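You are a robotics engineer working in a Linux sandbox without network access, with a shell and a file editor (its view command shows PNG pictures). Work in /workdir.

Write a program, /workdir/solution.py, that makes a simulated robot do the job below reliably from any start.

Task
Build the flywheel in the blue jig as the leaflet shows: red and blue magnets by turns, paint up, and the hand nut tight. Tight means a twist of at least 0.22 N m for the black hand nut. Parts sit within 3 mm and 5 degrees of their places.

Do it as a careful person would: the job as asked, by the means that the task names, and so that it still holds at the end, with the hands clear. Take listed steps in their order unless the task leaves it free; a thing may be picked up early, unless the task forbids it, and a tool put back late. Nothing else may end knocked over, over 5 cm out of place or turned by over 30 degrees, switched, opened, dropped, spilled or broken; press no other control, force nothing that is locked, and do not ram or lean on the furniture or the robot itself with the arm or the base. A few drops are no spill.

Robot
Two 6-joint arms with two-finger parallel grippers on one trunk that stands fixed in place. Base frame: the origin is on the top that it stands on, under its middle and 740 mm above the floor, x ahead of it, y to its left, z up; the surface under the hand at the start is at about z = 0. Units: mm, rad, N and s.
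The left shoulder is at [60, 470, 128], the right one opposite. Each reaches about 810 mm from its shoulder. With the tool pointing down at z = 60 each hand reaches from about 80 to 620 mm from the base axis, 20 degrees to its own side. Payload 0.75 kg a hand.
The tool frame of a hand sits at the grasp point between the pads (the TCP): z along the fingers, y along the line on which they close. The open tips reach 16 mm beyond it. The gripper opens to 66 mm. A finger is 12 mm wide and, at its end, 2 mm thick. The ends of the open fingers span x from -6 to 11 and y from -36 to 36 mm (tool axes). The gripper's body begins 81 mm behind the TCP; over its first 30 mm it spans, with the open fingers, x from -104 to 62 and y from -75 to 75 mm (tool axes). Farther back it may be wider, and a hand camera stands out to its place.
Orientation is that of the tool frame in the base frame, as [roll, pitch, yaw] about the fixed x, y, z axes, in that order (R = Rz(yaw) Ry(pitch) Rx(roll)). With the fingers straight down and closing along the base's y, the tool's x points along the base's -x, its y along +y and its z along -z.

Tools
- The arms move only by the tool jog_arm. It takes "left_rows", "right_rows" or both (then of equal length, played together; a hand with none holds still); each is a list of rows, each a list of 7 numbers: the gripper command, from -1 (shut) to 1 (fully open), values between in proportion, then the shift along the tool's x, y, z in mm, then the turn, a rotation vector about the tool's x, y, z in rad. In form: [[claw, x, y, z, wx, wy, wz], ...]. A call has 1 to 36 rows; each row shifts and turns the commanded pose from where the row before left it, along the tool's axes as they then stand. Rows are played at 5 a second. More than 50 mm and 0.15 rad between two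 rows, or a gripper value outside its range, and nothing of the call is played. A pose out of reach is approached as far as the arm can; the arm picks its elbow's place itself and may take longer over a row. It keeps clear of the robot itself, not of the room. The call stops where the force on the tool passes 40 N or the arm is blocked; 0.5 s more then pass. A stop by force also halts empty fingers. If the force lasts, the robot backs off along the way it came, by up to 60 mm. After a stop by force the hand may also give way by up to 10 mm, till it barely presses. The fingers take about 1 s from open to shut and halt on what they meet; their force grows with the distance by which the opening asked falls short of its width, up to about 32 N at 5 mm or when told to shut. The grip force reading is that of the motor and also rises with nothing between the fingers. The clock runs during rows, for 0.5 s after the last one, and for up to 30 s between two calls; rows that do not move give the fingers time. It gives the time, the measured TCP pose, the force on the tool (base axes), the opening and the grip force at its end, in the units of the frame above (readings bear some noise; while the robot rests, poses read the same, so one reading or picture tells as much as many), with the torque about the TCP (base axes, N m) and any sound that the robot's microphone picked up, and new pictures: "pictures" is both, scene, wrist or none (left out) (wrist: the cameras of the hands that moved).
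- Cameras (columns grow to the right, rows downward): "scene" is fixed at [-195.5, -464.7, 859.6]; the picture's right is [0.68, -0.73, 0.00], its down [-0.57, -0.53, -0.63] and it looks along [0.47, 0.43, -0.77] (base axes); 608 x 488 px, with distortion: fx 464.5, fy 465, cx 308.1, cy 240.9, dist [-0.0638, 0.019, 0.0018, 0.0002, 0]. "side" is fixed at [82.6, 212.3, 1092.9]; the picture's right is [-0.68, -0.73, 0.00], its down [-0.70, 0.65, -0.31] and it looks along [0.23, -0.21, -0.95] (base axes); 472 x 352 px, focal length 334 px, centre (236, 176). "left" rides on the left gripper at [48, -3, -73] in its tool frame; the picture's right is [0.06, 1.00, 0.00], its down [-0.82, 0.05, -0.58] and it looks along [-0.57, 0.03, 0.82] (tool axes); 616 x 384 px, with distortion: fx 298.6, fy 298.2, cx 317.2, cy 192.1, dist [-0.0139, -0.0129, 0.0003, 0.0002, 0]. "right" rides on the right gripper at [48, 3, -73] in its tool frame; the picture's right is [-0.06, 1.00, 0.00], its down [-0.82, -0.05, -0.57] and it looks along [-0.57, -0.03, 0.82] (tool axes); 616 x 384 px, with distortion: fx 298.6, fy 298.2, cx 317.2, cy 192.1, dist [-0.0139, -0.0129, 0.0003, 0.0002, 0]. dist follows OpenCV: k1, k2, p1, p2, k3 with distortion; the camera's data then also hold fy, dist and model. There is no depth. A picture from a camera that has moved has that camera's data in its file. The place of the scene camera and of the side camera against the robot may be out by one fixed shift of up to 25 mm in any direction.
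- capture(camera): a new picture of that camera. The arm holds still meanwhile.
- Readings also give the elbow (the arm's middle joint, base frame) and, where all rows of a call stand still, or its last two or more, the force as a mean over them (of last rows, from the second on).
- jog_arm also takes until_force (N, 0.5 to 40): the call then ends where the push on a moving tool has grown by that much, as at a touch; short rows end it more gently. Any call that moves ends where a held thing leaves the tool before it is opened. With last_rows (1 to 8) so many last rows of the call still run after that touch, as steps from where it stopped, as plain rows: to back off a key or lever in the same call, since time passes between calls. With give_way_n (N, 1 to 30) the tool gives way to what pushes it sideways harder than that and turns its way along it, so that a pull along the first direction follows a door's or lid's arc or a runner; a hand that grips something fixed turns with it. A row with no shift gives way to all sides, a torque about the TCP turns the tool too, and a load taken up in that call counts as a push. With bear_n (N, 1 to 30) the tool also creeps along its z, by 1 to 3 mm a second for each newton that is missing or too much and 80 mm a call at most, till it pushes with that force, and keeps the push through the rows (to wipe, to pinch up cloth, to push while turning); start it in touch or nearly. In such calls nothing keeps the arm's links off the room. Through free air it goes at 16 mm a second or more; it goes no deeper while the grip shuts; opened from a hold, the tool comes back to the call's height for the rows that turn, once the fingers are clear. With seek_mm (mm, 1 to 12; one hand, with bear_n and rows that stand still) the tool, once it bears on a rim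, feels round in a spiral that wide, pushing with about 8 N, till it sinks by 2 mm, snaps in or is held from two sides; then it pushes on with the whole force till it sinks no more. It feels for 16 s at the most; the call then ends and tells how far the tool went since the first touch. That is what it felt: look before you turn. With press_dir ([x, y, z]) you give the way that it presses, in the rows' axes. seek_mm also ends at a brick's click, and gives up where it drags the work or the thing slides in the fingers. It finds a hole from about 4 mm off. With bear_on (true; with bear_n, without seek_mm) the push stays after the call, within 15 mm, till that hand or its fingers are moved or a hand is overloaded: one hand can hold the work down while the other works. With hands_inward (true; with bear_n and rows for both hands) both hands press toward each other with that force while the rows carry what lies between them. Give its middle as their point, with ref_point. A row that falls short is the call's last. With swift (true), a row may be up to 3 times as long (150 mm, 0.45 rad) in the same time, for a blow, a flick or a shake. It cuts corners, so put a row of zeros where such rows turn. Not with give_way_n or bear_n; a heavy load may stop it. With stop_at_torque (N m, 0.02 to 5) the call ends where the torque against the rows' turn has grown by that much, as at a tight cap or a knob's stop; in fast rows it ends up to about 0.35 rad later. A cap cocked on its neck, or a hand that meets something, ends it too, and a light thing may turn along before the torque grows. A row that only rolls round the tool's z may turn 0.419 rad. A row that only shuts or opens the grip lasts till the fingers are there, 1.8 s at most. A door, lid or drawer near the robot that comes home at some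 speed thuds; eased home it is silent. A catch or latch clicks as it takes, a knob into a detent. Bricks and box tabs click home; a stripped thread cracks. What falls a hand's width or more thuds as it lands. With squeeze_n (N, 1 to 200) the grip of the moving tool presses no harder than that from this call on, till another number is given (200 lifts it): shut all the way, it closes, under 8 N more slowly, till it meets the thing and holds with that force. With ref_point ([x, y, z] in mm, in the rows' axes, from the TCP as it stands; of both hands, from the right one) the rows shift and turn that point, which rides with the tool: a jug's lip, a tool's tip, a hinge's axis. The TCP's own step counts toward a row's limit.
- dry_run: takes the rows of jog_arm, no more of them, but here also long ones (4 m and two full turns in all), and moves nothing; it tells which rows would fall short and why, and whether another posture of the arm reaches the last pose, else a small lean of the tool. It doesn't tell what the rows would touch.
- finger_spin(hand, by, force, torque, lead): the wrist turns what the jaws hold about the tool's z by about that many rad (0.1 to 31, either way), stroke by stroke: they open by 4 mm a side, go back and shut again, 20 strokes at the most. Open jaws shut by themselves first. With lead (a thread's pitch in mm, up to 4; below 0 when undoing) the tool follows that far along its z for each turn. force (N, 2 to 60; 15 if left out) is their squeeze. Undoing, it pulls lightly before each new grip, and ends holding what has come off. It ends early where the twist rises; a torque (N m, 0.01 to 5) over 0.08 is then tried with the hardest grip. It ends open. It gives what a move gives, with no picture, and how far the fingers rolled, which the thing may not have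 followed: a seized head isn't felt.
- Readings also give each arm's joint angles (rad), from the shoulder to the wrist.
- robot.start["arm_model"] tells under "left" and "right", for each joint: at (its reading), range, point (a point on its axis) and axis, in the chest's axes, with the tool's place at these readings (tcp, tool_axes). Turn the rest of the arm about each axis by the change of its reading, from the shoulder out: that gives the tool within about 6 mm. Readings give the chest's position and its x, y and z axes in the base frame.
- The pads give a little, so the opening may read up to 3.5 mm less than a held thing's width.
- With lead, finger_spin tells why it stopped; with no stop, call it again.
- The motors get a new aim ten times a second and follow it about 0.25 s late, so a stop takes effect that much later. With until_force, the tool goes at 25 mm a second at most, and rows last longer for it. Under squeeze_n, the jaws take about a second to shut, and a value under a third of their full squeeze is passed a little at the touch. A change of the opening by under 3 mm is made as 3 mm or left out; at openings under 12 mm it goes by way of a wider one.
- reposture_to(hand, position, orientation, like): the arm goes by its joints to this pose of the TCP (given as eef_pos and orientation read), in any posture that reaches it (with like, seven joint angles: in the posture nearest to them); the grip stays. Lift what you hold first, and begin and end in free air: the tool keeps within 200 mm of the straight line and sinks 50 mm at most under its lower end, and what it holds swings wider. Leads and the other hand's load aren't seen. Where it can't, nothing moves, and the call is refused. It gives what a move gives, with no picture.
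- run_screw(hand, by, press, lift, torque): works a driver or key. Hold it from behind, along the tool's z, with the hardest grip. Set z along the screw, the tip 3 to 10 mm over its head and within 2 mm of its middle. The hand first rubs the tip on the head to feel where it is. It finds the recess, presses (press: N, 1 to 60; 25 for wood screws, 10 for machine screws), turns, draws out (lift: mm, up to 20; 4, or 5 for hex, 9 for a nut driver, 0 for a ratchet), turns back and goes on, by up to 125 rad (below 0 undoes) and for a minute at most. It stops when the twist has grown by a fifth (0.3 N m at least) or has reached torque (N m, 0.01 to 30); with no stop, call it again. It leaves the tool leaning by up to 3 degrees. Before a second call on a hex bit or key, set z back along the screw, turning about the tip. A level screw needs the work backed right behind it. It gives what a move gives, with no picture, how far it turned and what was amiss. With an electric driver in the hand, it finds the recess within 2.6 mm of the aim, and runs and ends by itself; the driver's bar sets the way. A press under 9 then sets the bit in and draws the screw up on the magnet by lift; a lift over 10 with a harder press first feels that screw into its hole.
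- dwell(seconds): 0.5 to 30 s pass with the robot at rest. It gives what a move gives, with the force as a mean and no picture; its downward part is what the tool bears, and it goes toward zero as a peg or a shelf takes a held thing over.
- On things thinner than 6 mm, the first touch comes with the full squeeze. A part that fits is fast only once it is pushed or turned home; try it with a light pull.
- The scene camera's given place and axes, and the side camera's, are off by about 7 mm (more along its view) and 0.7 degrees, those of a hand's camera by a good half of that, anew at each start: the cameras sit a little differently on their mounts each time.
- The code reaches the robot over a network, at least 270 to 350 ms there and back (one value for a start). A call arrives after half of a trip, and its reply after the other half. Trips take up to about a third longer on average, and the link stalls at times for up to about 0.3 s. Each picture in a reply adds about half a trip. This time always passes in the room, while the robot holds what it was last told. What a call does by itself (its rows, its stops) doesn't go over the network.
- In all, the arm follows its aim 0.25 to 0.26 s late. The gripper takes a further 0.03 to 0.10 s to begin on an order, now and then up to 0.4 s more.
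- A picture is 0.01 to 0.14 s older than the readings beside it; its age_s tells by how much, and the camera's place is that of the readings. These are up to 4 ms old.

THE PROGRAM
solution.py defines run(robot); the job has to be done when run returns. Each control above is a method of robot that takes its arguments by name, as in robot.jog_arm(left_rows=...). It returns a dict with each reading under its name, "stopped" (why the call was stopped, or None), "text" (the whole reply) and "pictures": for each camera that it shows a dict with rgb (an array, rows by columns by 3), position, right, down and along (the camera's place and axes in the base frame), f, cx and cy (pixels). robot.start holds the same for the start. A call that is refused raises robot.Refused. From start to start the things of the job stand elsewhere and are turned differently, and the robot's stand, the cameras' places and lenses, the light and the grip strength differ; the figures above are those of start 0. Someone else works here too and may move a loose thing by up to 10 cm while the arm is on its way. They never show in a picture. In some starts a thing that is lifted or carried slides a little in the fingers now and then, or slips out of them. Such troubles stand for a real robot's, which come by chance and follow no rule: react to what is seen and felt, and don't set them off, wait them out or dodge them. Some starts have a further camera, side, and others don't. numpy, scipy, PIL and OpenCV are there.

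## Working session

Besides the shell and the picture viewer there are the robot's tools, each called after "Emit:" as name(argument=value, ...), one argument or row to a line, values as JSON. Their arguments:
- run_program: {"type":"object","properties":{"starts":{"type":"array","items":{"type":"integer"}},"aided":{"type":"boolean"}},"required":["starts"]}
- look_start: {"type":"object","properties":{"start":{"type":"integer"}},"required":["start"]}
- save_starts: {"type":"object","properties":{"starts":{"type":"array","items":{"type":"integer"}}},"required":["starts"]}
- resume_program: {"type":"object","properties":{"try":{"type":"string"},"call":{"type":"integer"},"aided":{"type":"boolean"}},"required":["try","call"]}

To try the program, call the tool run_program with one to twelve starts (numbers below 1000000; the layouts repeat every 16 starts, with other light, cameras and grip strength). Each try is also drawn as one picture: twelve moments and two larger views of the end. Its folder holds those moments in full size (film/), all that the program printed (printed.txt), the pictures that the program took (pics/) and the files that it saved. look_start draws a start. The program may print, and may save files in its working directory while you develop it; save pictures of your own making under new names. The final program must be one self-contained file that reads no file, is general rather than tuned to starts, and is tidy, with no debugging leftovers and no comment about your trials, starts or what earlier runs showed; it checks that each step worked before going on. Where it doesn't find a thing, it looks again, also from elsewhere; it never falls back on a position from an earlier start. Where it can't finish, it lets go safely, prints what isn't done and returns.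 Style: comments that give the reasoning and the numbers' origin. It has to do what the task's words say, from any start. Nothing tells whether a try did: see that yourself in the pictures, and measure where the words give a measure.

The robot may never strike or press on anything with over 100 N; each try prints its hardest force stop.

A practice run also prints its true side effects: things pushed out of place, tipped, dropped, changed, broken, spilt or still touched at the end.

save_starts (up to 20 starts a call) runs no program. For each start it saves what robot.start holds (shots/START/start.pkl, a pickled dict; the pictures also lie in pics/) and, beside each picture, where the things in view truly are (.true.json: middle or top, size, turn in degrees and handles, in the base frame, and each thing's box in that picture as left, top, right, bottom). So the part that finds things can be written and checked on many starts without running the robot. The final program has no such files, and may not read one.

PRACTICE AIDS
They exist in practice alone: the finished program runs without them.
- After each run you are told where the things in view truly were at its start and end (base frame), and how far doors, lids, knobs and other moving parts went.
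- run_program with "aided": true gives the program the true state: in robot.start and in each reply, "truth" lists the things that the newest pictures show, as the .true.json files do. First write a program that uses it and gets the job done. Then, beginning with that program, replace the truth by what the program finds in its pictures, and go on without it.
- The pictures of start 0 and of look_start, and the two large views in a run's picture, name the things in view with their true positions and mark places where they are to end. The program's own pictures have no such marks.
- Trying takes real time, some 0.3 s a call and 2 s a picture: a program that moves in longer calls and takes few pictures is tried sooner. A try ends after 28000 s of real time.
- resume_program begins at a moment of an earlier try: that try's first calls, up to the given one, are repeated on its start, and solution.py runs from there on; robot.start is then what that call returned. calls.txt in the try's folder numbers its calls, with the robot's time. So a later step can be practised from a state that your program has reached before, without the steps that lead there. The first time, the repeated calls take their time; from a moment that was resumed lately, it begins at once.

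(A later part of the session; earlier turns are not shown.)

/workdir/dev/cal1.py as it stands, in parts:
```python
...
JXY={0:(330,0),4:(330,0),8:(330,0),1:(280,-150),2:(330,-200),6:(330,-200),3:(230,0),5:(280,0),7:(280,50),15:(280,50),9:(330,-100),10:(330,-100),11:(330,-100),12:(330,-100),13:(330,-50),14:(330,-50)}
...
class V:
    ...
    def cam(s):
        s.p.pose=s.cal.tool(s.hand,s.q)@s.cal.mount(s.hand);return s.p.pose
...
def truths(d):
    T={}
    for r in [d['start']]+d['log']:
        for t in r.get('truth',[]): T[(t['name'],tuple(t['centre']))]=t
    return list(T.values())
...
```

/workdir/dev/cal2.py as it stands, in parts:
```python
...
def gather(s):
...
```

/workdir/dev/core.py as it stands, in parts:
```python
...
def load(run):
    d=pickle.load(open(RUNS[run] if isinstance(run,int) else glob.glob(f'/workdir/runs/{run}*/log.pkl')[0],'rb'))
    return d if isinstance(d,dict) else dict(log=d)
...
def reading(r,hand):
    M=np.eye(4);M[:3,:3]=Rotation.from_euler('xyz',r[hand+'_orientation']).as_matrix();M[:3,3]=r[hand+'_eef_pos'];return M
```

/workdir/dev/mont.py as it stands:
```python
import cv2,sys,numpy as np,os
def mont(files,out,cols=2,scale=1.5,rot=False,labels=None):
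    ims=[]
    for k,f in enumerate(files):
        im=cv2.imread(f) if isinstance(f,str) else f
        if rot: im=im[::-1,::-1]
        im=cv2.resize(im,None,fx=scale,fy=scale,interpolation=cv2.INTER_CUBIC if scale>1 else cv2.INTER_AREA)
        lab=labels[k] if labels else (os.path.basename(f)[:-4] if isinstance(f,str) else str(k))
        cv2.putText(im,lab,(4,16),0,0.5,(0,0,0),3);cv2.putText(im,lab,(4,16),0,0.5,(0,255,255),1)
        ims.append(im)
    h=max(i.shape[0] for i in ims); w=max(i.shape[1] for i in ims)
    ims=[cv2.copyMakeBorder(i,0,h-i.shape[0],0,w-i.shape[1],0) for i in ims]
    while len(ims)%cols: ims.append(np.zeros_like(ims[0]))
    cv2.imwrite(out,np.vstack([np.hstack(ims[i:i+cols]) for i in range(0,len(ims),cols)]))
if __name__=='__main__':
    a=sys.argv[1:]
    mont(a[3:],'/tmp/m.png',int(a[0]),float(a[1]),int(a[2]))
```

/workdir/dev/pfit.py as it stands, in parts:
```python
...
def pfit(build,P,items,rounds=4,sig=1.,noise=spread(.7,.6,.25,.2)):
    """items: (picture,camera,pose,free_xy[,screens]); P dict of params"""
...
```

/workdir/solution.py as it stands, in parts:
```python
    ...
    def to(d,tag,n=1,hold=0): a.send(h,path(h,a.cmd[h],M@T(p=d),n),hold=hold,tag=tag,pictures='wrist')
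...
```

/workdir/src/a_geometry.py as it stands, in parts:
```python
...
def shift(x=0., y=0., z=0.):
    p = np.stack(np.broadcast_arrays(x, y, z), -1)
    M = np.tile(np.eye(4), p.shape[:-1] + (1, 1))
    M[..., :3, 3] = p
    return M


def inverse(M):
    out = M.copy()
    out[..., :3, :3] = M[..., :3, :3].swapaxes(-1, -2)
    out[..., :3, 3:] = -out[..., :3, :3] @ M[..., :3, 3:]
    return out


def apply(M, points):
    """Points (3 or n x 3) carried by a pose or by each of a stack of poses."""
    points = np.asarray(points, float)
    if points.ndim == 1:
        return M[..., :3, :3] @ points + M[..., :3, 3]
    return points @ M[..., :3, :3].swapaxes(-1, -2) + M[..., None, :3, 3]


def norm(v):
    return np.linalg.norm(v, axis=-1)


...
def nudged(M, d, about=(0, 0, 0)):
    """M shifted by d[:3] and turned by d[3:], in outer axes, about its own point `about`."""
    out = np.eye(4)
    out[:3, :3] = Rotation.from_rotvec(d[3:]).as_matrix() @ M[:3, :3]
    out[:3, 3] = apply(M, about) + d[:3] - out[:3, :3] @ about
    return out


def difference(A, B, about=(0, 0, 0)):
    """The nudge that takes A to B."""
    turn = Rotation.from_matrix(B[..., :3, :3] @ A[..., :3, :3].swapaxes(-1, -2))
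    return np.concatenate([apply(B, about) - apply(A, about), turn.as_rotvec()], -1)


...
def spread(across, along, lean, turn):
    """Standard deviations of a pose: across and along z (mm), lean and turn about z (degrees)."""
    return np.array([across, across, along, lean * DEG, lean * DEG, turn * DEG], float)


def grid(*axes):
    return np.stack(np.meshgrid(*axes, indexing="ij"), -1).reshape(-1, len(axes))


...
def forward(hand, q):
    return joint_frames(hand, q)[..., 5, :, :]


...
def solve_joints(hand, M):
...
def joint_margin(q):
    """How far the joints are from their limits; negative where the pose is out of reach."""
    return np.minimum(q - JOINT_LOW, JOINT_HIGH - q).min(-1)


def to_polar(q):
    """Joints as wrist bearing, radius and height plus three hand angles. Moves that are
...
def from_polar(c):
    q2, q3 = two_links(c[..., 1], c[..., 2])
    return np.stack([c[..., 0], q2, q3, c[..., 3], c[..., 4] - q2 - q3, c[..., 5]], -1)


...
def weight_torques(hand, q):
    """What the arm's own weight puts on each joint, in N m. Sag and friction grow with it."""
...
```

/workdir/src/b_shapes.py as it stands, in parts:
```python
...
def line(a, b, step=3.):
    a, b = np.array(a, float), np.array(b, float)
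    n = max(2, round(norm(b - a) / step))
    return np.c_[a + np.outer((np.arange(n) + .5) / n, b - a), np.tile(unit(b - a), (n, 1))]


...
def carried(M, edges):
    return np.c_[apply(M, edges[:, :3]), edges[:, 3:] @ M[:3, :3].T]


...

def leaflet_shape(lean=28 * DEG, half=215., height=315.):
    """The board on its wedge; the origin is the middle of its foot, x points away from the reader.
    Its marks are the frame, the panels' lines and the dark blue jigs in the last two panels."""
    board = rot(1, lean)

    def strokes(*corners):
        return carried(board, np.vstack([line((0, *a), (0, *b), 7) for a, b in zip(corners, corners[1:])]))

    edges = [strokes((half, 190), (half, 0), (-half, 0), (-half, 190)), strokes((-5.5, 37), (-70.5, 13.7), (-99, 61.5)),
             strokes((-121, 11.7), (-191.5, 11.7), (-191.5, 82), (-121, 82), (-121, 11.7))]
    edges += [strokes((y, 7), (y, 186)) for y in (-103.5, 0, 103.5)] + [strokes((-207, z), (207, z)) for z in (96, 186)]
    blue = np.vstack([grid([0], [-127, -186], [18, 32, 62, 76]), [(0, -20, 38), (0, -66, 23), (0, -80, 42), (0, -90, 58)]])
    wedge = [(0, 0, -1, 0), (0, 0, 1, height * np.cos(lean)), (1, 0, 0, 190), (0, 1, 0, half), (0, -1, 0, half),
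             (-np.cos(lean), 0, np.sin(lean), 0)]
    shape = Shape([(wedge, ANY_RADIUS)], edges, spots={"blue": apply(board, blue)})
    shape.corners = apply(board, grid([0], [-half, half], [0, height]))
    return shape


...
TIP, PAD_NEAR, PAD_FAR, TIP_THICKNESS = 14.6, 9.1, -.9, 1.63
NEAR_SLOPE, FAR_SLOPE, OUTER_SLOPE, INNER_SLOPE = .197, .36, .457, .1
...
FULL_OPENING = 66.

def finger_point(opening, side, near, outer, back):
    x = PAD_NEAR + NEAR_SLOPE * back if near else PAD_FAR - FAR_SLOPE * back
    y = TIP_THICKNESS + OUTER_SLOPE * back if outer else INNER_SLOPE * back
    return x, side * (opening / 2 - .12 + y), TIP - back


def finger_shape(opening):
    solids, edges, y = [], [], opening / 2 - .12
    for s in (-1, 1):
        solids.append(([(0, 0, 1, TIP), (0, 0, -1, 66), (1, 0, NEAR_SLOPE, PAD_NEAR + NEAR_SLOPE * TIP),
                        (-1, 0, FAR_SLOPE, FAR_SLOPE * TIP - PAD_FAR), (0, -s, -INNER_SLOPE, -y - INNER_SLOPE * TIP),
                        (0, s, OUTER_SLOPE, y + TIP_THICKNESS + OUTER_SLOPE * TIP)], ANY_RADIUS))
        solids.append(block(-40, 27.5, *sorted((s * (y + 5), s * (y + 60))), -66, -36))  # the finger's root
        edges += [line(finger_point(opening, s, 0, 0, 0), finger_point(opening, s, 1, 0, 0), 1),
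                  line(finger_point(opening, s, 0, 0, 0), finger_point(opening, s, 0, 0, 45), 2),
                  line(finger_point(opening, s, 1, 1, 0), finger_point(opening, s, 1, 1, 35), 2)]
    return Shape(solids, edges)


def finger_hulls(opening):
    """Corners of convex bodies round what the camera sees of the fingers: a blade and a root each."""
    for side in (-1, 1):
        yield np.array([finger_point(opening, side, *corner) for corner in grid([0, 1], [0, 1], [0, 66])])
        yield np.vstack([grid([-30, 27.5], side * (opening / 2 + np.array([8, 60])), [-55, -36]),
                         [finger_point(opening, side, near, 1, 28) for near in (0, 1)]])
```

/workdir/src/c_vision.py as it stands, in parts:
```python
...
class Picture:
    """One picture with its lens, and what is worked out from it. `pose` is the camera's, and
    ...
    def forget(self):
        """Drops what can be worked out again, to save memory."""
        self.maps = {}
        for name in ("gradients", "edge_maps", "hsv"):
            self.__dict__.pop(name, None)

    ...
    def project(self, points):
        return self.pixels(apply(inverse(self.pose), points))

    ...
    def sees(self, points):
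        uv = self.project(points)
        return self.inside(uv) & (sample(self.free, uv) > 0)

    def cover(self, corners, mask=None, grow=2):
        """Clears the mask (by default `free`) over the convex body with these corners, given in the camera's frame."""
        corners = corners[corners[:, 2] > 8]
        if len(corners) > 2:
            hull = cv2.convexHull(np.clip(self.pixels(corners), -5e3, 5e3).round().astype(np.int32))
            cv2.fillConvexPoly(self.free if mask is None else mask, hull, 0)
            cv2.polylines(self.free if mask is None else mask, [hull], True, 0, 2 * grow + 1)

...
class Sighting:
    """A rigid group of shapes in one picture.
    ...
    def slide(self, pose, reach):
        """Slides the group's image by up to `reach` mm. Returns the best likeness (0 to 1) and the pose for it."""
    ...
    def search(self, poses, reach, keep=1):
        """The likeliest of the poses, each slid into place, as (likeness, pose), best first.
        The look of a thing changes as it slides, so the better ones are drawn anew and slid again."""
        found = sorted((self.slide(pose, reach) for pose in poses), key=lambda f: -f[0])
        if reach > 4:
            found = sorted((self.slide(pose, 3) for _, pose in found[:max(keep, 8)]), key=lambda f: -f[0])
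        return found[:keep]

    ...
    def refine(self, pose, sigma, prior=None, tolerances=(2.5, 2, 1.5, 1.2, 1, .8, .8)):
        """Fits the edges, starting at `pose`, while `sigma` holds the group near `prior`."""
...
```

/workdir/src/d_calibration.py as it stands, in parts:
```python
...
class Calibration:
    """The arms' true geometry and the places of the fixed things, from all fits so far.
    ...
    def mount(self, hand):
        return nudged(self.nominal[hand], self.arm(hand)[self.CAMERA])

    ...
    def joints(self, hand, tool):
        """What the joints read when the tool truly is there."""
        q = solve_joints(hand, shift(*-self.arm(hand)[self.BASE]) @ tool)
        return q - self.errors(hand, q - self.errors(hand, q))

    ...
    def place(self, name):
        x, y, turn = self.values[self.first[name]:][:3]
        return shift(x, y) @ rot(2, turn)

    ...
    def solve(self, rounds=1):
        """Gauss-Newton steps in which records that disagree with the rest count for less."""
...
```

View /tmp/m.png

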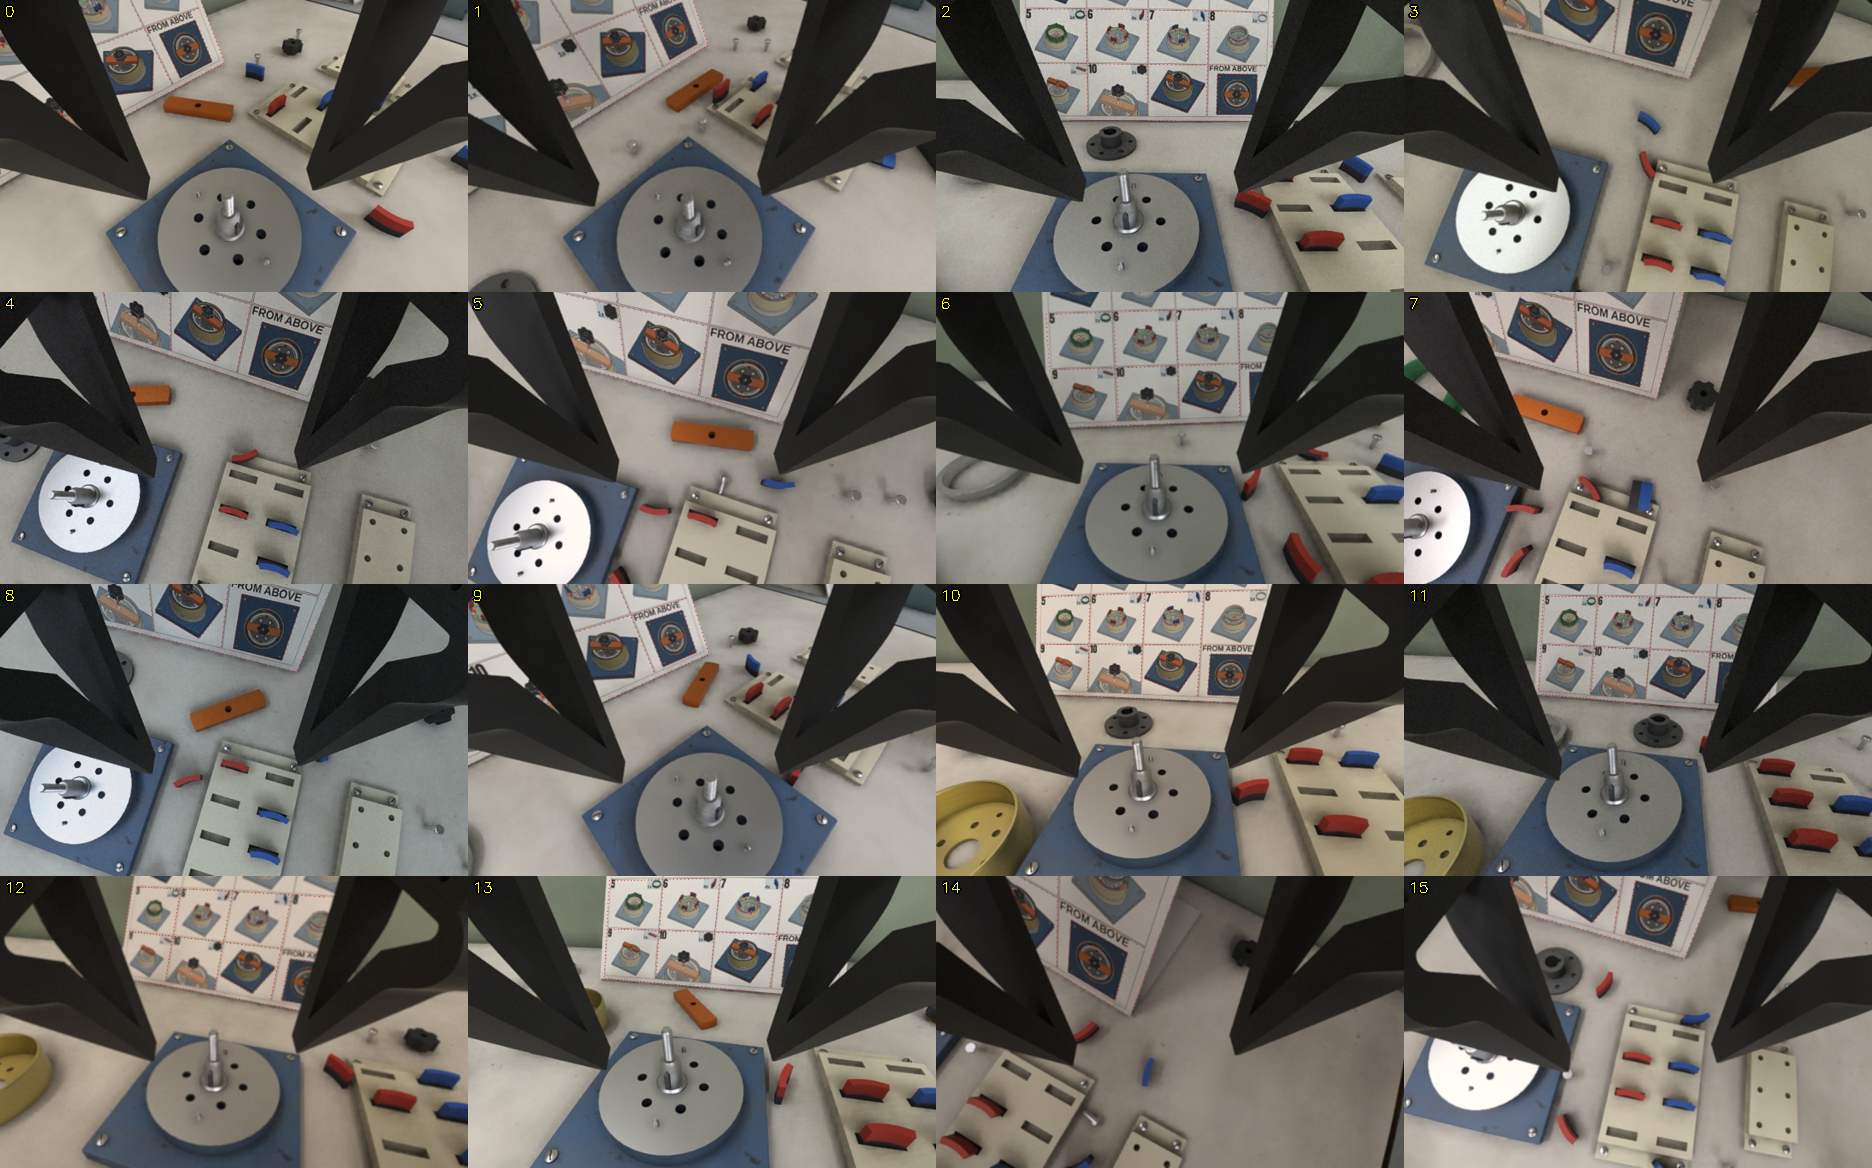

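```bash
cd /workdir; python3 - <<'E'
s=open('src/b_shapes.py').read()
i=s.index('def leaflet_shape');j=s.index('    wedge = [')
s=s[:i]+'''def leaflet_shape(lean=30 * DEG, half=210., height=310.):
    """The board on its wedge; the origin is the middle of its foot, x points away from the reader.
    Its marks are the frame, the panels' lines and the dark blue jigs in the last two panels."""
    board = rot(1, lean)

    def strokes(*corners):
        return carried(board, np.vstack([line((0, *a), (0, *b), 7) for a, b in zip(corners, corners[1:])]))

    edges = [strokes((half, 185), (half, 0), (-half, 0), (-half, 185)), strokes((-5.4, 36), (-68.7, 13.4), (-96.5, 60)),
             strokes((-118, 11.4), (-186.7, 11.4), (-186.7, 80), (-118, 80), (-118, 11.4))]
    edges += [strokes((y, 7), (y, 181)) for y in (-101, 0, 101)] + [strokes((-202, z), (202, z)) for z in (94, 181)]
    blue = np.vstack([grid([0], [-124, -181], [18, 31, 60, 74]), [(0, -20, 37), (0, -64, 22), (0, -78, 41), (0, -88, 57)]])
'''+s[j:]
open('src/b_shapes.py','w').write(s)
E
cd dev; cat > a.py <<'E'
from cal1 import *
rows=[]
for s in range(16):
    d=load(s);prev={h:solve_joints(h,reading(d['start'],h)) for h in SIDE}
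    seq=sorted([(r['time_s'],r['hand'],r['cmd'],reading(r,r['hand']),r['stopped']) for r in d['log']+d['calls']],key=lambda x:x[0]);done=set()
    for t,h,cmd,Q,stop in seq:
        if (t,h) in done: continue
        done.add((t,h))
        qc=solve_joints(h,cmd);c0,c1=to_polar(prev[h]),to_polar(qc);dq=qc-from_polar(c1+(c0-c1)*.25);prev[h]=qc
        if stop: break
        rows.append((s,h=='left',*(solve_joints(h,Q)-qc)*1e3,*dq*1e3,*weight_torques(h,qc)))
R=np.array(rows);print(R.shape)
for left in(0,1):
  for j in range(6):
    r=R[(abs(R[:,8+j])>[10,45,25,15,20,10][j])&(R[:,1]==left)];way=np.sign(r[:,8+j]);tau=r[:,14+j]
    A=np.c_[np.ones(len(r)),tau,-way,-way*abs(tau)];x=np.linalg.solve(A.T@A+1e-3*np.eye(4),A.T@r[:,2+j]);e=r[:,2+j]-A@x
    print(left,j,len(r),x,'res %.2f'%e.std(),'tau',tau.min().round(2),tau.max().round(2),'per start',np.array([e[r[:,0]==s].mean() for s in range(8)]).round(1),np.array([(e*way)[r[:,0]==s].mean() for s in range(8)]).round(1))
T={}
for s in range(16):
    for t in truths(load(s)): T.setdefault(t['name'],[]).append(np.r_[np.array(t['centre'][:2])-JXY[s]-[-10,8],t['centre'][:2]])
for k,v in T.items(): v=np.array(v);print(k,len(v),v.min(0),v.max(0))
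E
python3 a.py 2>/dev/null
```

```text
(492, 20)
0 0 264 [-0.17  0.   -0.16  0.  ] res 3.90 tau 0.0 0.0 per start [-1.4  0.2  0.  -0.6 -0.2 -0.3  0.4 -0.9] [ 0.7 -0.8 -0.8  0.7 -0.7 -0.3 -0.9  0.5]
0 1 190 [-7.86  2.47 10.85  0.13] res 4.54 tau 0.98 9.23 per start [ 1.   1.6  1.3 -2.9 -3.2 -1.6  2.7 -2.1] [ 0.3  0.9  0.2  0.3  0.3 -0.4  0.1 -1.3]
0 2 248 [-37.45   9.84 -52.71  15.35] res 8.46 tau 3.36 4.01 per start [-1.7 -0.7 -0.2  1.1  0.8  0.5 -2.   3.4] [ 2.8 -1.   0.3 -2.3  3.4 -1.4  0.7 -3.1]
0 3 174 [-2.57  5.11  4.16 -9.98] res 7.46 tau -0.34 0.26 per start [ 1.1  1.1 -2.5  3.3  2.1  1.2 -0.5  1.1] [-0.2  0.5 -0.2  0.5  0.8  1.  -1.   0.5]
0 4 235 [  1.25 -25.27  -1.32  51.48] res 6.04 tau -0.11 0.19 per start [ 1.5  1.3  1.4 -0.7 -1.3  0.3  4.3 -2.7] [ 1.1 -1.   1.6 -1.5  1.4 -0.4  0.2 -0.8]
0 5 236 [ 0.62 -0.    4.28  0.  ] res 5.54 tau -0.0 0.0 per start [-2.1  1.8  1.   0.4  0.8 -1.5  0.4 -1.5] [-0.2  0.3 -0.   0.2 -1.2  0.1  0.9 -0.2]
1 0 160 [ 3.31  0.   -2.98  0.  ] res 5.91 tau 0.0 0.0 per start [ 2.1 -3.8 -2.5 -0.2  1.1  2.  -4.5  0.2] [-0.  -1.1 -2.1 -1.2  0.5  0.4  0.4 -0.6]
1 1 93 [-1.59  1.04  7.96  0.1 ] res 6.57 tau 1.82 8.51 per start [ 1.2  4.5  3.9  0.   2.5 -0.9  5.2 -1.5] [ 2.8  0.5  1.1  3.2 -1.3  0.3  0.1 -1.7]
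1 2 112 [-251.92   68.69 -279.6    76.56] res 8.47 tau 3.64 3.77 per start [-2.6 -6.5 -3.5 -4.5 -6.5  1.7 -5.6  1.8] [ 4.8  1.   2.4 -2.  -0.3 -0.2  2.7 -2.7]
1 3 96 [ -4.99 199.21 -14.03 199.21] res 7.94 tau -0.06 0.07 per start [-4.1  6.6  8.7 -2.6 -1.1 -4.2  9.9 -2.6] [-0.1  0.5  0.6  0.2  1.1  1.4 -0.3 -2.1]
1 4 90 [-0.21 -4.97 -4.85 77.69] res 5.89 tau -0.18 0.11 per start [ 2.9  6.8  2.7  2.3  5.1 -2.2  4.4 -1.1] [ 2.6  0.9  1.  -0.6  2.3 -0.9  2.7 -0.9]
1 5 160 [ 2.29 -0.    3.15 -0.  ] res 8.76 tau -0.0 0.0 per start [ 2.  -4.  -1.8 -1.   0.   2.  -4.1  1.4] [-0.5  1.1 -0.2  0.1 -0.5  0.3  0.9 -1. ]
flywheel cup 16 [-203.  -59.   67. -101.] [ 86. 425. 406. 333.]
flywheel hub 16 [-154.  -28.  116. -160.] [154. 217. 473. 200.]
steel rivet 97 [-246. -459.   24. -628.] [351.  65. 655.  53.]
magnet cage 16 [-227.   96.   93.  127.] [220. 438. 440. 467.]
red magnet 64 [-202. -203.   68. -383.] [143.   2. 463. -22.]
blue magnet 55 [-220. -325.  100. -474.] [ 156. -113.  476. -105.]
magnet liner 5 [ 62. 218. 332.  26.] [234. 362. 554. 367.]
clamp bar 2 [ -38. -479.  282. -671.] [137.  13. 457.  21.]
```

```bash
cd /workdir; python3 - <<'E'
s=open('src/b_shapes.py').read()
i=s.index('def finger_point');j=s.index('def finger_shape')
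s=s[:i]+'''def finger_point(opening, side, near, outer, back):
    """A point `back` mm from the tip; `near` (the camera's side) and `outer` run from 0 to 1 across the blade."""
    x = near * (PAD_NEAR + NEAR_SLOPE * back) + (1 - near) * (PAD_FAR - FAR_SLOPE * back)
    y = outer * (TIP_THICKNESS + OUTER_SLOPE * back) + (1 - outer) * INNER_SLOPE * back
    return np.stack([x, side * (opening / 2 - .12 + y), TIP - back], -1)


'''+s[j:]
s=s.replace('''        yield np.array([finger_point(opening, side, *corner) for corner in grid([0, 1], [0, 1], [0, 66])])''','''        yield finger_point(opening, side, *grid([0, 1], [0, 1], [0, 66]).T)''')
s+='''

def hand_points(opening):
    """Points all over the hand, for collisions. The body's size is that of the robot's description."""
    backs = [0, 2.5, 5, 8, 12, 16, 21, 27, 34, 42, 52, 66]
    blades = finger_point(opening, *grid([-1, 1], [0, .33, .67, 1], [0, 1], backs).T)
    roots = grid([-40, -18, 5, 27.5], np.outer([-1, 1], opening / 2 + np.array([6, 24, 42])).ravel(), [-36, -58])
    body = grid(np.linspace(-104, 62, 8), np.linspace(-75, 75, 7), [-81, -115])
    housings = np.vstack([grid([-135, -80], [-25, 25], [-100, -150]), grid([35, 66], [-22, 22], [-62])])
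    wrist = grid([-45, 0, 45], [-45, 0, 45], [-160, -200, -240])
    return np.vstack([blades, roots, body, housings, wrist])
'''
open('src/b_shapes.py','w').write(s)
E
cat > src/e_arms.py <<'E'


# -------------------------------------------------------------------- arms

class Trouble(Exception):
    """A step that didn't work out."""


def read_pose(reply, hand):
    pose = shift(*reply[hand + "_eef_pos"])
    pose[:3, :3] = Rotation.from_euler("xyz", reply[hand + "_orientation"]).as_matrix()
    return pose


class Arm:
    """One arm's readings and commands.

    A joint trails its command by a steady droop plus, against the way it last moved, a play that its
    friction causes. The commands lead by as much, and a Kalman filter per joint keeps both up to date."""

    # Half the play (rad), found by reversing each joint; it and the droop grow with the torque (per N m).
    PLAY = np.array([2.7, 3, 5.7, 3, 5, 2.7]) * 1e-3
    PLAY_RATE, DROOP_RATE = np.array([[0, 1.6, 0, 0, 0, 0], [0, 2.4, 0, 0, 0, 0]]) * 1e-3
    # A row's limits are 50 mm and 0.15 rad.
    ROW_SHIFT, ROW_TURN = 48, .145

    def __init__(self, hand, reply):
        self.hand, self.asked = hand, FULL_OPENING
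        self.state = np.tile([0., 1.], (6, 1))  # droop, and the play as a share of the usual
        self.doubt = np.tile(np.diag([.005, .15]) ** 2, (6, 1, 1))
        self.read(reply)
        self.start_anew()

    def read(self, reply):
        self.q = solve_joints(self.hand, read_pose(reply, self.hand))
        self.opening = reply[self.hand + "_grip_width"]

    def start_anew(self):
        """After a stop the robot goes on from where the tool is, not from what it was told."""
        self.sent = self.q.copy()
        self.load_changed()

    def load_changed(self):
        self.doubt[:, 0, 0] += .01 ** 2

    def play(self, q):
        return self.PLAY + self.PLAY_RATE * abs(weight_torques(self.hand, q))

    def timed(self, path, pace):
        """The path's joints row by row, at `pace` mm a row, easing in and out."""
        poses = forward(self.hand, path)
        steps = difference(poses[:-1], poses[1:])
        length = np.r_[0, np.cumsum(np.maximum(norm(steps[:, :3]) / pace, norm(steps[:, 3:]) / min(pace / 250, .135)))]
        speeds = np.array([.25])
        while speeds.sum() < length[-1]:
            k = np.arange(len(speeds) + 1) + 1
            speeds = np.minimum(np.minimum(k / 2, k[::-1] / 4), 1)
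        at = np.cumsum(speeds) / speeds.sum() * length[-1]
        return np.array([np.interp(at, length, joint) for joint in path.T]).T

    def rows(self, path, pace, grip):
        """The rows that take the joints' readings along the path."""
        targets = self.timed(np.vstack([self.q, path]), pace)
        droop = self.state[:, 0] + self.DROOP_RATE * (weight_torques(self.hand, targets) - weight_torques(self.hand, self.q))
        plays = self.state[:, 1] * self.play(targets)
        self.way = np.clip((self.state[:, 0] - self.q + self.sent) / (self.state[:, 1] * self.play(self.q)), -1, 1)
        commands = [self.sent]
        for before, target, lag, play in zip([self.q, *targets], targets, droop, plays):
            self.way = np.clip(self.way + (target - before) / 4e-4, -1, 1)
            command = target - lag + self.way * play
            command[2] = max(command[2], ELBOW_OFFSET + .05)
            step = difference(*forward(self.hand, np.array([commands[-1], command])))
            pieces = int(1.02 * max(norm(step[:3]) / self.ROW_SHIFT, norm(step[3:]) / self.ROW_TURN)) + 1
            commands += list(np.linspace(commands[-1], command, pieces + 1)[1:])
        self.state[:, 0], self.sent = droop[-1], commands[-1]
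        self.doubt[:, 0, 0] += 6e-4 ** 2 + (.015 * min(abs(targets - self.q).max(), .5)) ** 2
        poses = forward(self.hand, np.array(commands))
        steps = difference(np.eye(4), inverse(poses[:-1]) @ poses[1:])
        return np.c_[np.full(len(steps), grip), steps].tolist()

    def learn(self):
        """Takes in the lag at the end of a move that touched nothing."""
        H = np.c_[np.ones(6), -self.way * self.play(self.q)]
        PH = np.einsum("jab,jb->ja", self.doubt, H)
        gain = PH / ((H * PH).sum(1) + 1.2e-3 ** 2)[:, None]
        self.state += gain * (self.q - self.sent - (H * self.state).sum(1))[:, None]
        self.state[:, 1] = np.clip(self.state[:, 1], .5, 1.5)
        self.doubt -= gain[:, :, None] * PH[:, None, :]


class View:
    """A hand camera's picture with the readings that go with it."""

    def __init__(self, calibration, arm, data):
        self.calibration, self.hand, self.q, self.opening = calibration, arm.hand, arm.q, arm.opening
        self.picture = Picture(data)
        self.mount = calibration.mount(self.hand)
        for corners in finger_hulls(self.opening):
            self.picture.cover(apply(inverse(self.mount), corners))
        self.update()

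    def update(self):
        """Places the camera by the calibration as it now stands."""
        self.tool = self.calibration.tool(self.hand, self.q)
        self.picture.pose = self.tool @ self.calibration.mount(self.hand)
        return self

    def sighting(self, members, screens=()):
        return Sighting(self.picture, self.picture.pose, members, screens)

    def in_hand(self, shape):
        return Sighting(self.picture, self.mount, shape, [(finger_shape(self.opening), np.eye(4))], held=True)

    def share(self, shape, pose):
        """How much of the shape's edges would lie in the free part of the picture."""
        return self.picture.sees(apply(pose, shape.edges[:, :3])).mean()

    def doubt(self, point):
        """How far off the calibration may put a thing seen at this point."""
        return self.calibration.doubt(self.hand, self.q, apply(inverse(self.picture.pose), point))


class Rig:
    """The robot, moved in true poses."""

    def __init__(self, robot):
        self.robot, start = robot, robot.start
        self.arms = {hand: Arm(hand, start) for hand in SIDE}
        self.calibration = Calibration({hand: inverse(read_pose(start, hand)) @ Picture(start["pictures"][hand]).pose
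                                        for hand in SIDE})
        self.view = None

    def tool(self, hand):
        return self.calibration.tool(hand, self.arms[hand].q)

    def take_in(self, hand, reply):
        for arm in self.arms.values():
            arm.read(reply)
        if hand in (reply.get("pictures") or {}):
            if self.view:
                self.view.picture.forget()
            self.view = View(self.calibration, self.arms[hand], reply["pictures"][hand])

    def send(self, hand, rows, look=False):
        """Plays the rows; returns whether they all ran."""
        for first in range(0, len(rows), 36):
            shown = {"pictures": "wrist"} if look and first + 36 >= len(rows) else {}
            reply = self.robot.jog_arm(**{hand + "_rows": rows[first:first + 36]}, **shown)
            self.take_in(hand, reply)
            if reply["stopped"]:
                self.arms[hand].start_anew()
                return False
        return True

    def follow(self, hand, path, pace, opening=None, look=False, touching=False):
        """Moves along a path of joint readings. `touching`: the hand or its load may meet something."""
        arm = self.arms[hand]
        arm.asked = arm.asked if opening is None else opening
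        grip = 2 * arm.asked / FULL_OPENING - 1
        rows = arm.rows(path, pace, grip)
        # The arm follows 0.25 s late and a picture is up to 0.14 s old, so give both a row to come to rest.
        if not self.send(hand, rows + [[grip, 0, 0, 0, 0, 0, 0]] * look, look):
            raise Trouble("the arm was stopped")
        if not touching:
            arm.learn()

    def straight(self, hand, poses, pace, **options):
        """Moves the tool in straight lines through these poses."""
        poses = [self.tool(hand), *np.reshape(poses, (-1, 4, 4))]
        tools = [nudged(a, difference(a, b) * k / 6) for a, b in zip(poses, poses[1:]) for k in range(1, 7)]
        path = self.calibration.joints(hand, np.array(tools))
        if joint_margin(path[-1]) < -.05 or abs(np.diff(path, axis=0)).max() > 1:
            raise Trouble("a pose is out of reach")
        self.follow(hand, path, pace, **options)

    def grip(self, hand, opening, look=False):
        """Moves the fingers alone and returns the opening that they come to."""
        self.arms[hand].asked = opening
        self.send(hand, [[2 * opening / FULL_OPENING - 1, 0, 0, 0, 0, 0, 0]] * 2, look)
        return self.arms[hand].opening

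    def look(self, hand):
        self.grip(hand, self.arms[hand].asked, look=True)
        return self.view

    def spin(self, hand, **options):
        reply = self.robot.finger_spin(hand=hand, **options)
        self.take_in(hand, reply)
        self.arms[hand].start_anew()
        self.arms[hand].asked = self.arms[hand].opening
        return reply
E
```

```text
(no output)
```

```bash
cd /workdir/dev; cat > prep.py <<'E'
from cal2 import *
# caches calibrated survey views for offline tests
for s in range(16):
    d,cal,views,obs=gather(s)
    sg=None;res=[]
    for v in views:
        sg=Sighting(v.p,v.cam(),LEAFLET);P=cal.place('jig')@shift(215,0)
        if v.hand=='right' and v.p.sees(apply(P,LEAFLET.edges[:,:3])).mean()>.3:
            sc,pose=sg.search([P@shift(0,y)@rot(2,a*DEG) for a in range(-8,9,2) for y in(-60,0,60)],60)[0];res.append((sc,sg.refine(pose,spread(10,1,.3,2),tolerances=(4,3,2.5,2,2,1.5,1.5,1.2)).pose))
    J=cal.place('jig')
    out=dict(truth=truths(d),jig=J,leaflet=max(res,key=lambda r:r[0])[1],mr=J@shift(10,-190),rr=J@shift(25,-335),
      views=[dict(hand=v.hand,tag=v.r['tag'],data=v.r['pictures'][v.hand],cam=v.cam(),free=v.p.free,q=v.q,w=v.w) for v in views])
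    pickle.dump(out,open(f'/tmp/prep{s}.pkl','wb'))
E
python3 prep.py; cat >> core.py <<'E'
def prepared(s):
    d=pickle.load(open(f'/tmp/prep{s}.pkl','rb'))
    for v in d['views']: v['p']=p=Picture(v['data']);p.pose=v['cam'];p.free=v['free']
    return d
E
cat > a.py <<'E'
from core import *
ims=[];lab=[];rng=np.random.default_rng(0)
for s in range(16):
    d=prepared(s);k=0
    for t in d['truth']:
        if t['name']!='steel rivet' or t['tilt']: continue
        P=shift(*t['centre'][:2],t['foot_top_z'][0])
        for v in d['views']:
            p=v['p']
            if v['tag']!='survey' or not p.sees(apply(P,RIVET.edges[:,:3])).all() or rng.random()<.45: continue
            sg=Sighting(p,p.pose,RIVET);sc,_=sg.slide(P,3)
            u,w=p.project(np.array(t['centre'])).round().astype(int)
            im=cv2.copyMakeBorder(p.rgb,20,20,20,20,0)[w:w+40,u:u+40][::-1,::-1,::-1]
            if k<9: ims.append(im);lab.append('%d %.2f'%(s,sc));k+=1
mont(ims,'/tmp/m.png',16,2.8,labels=lab)
E
python3 a.py
```

```text
(no output)
```

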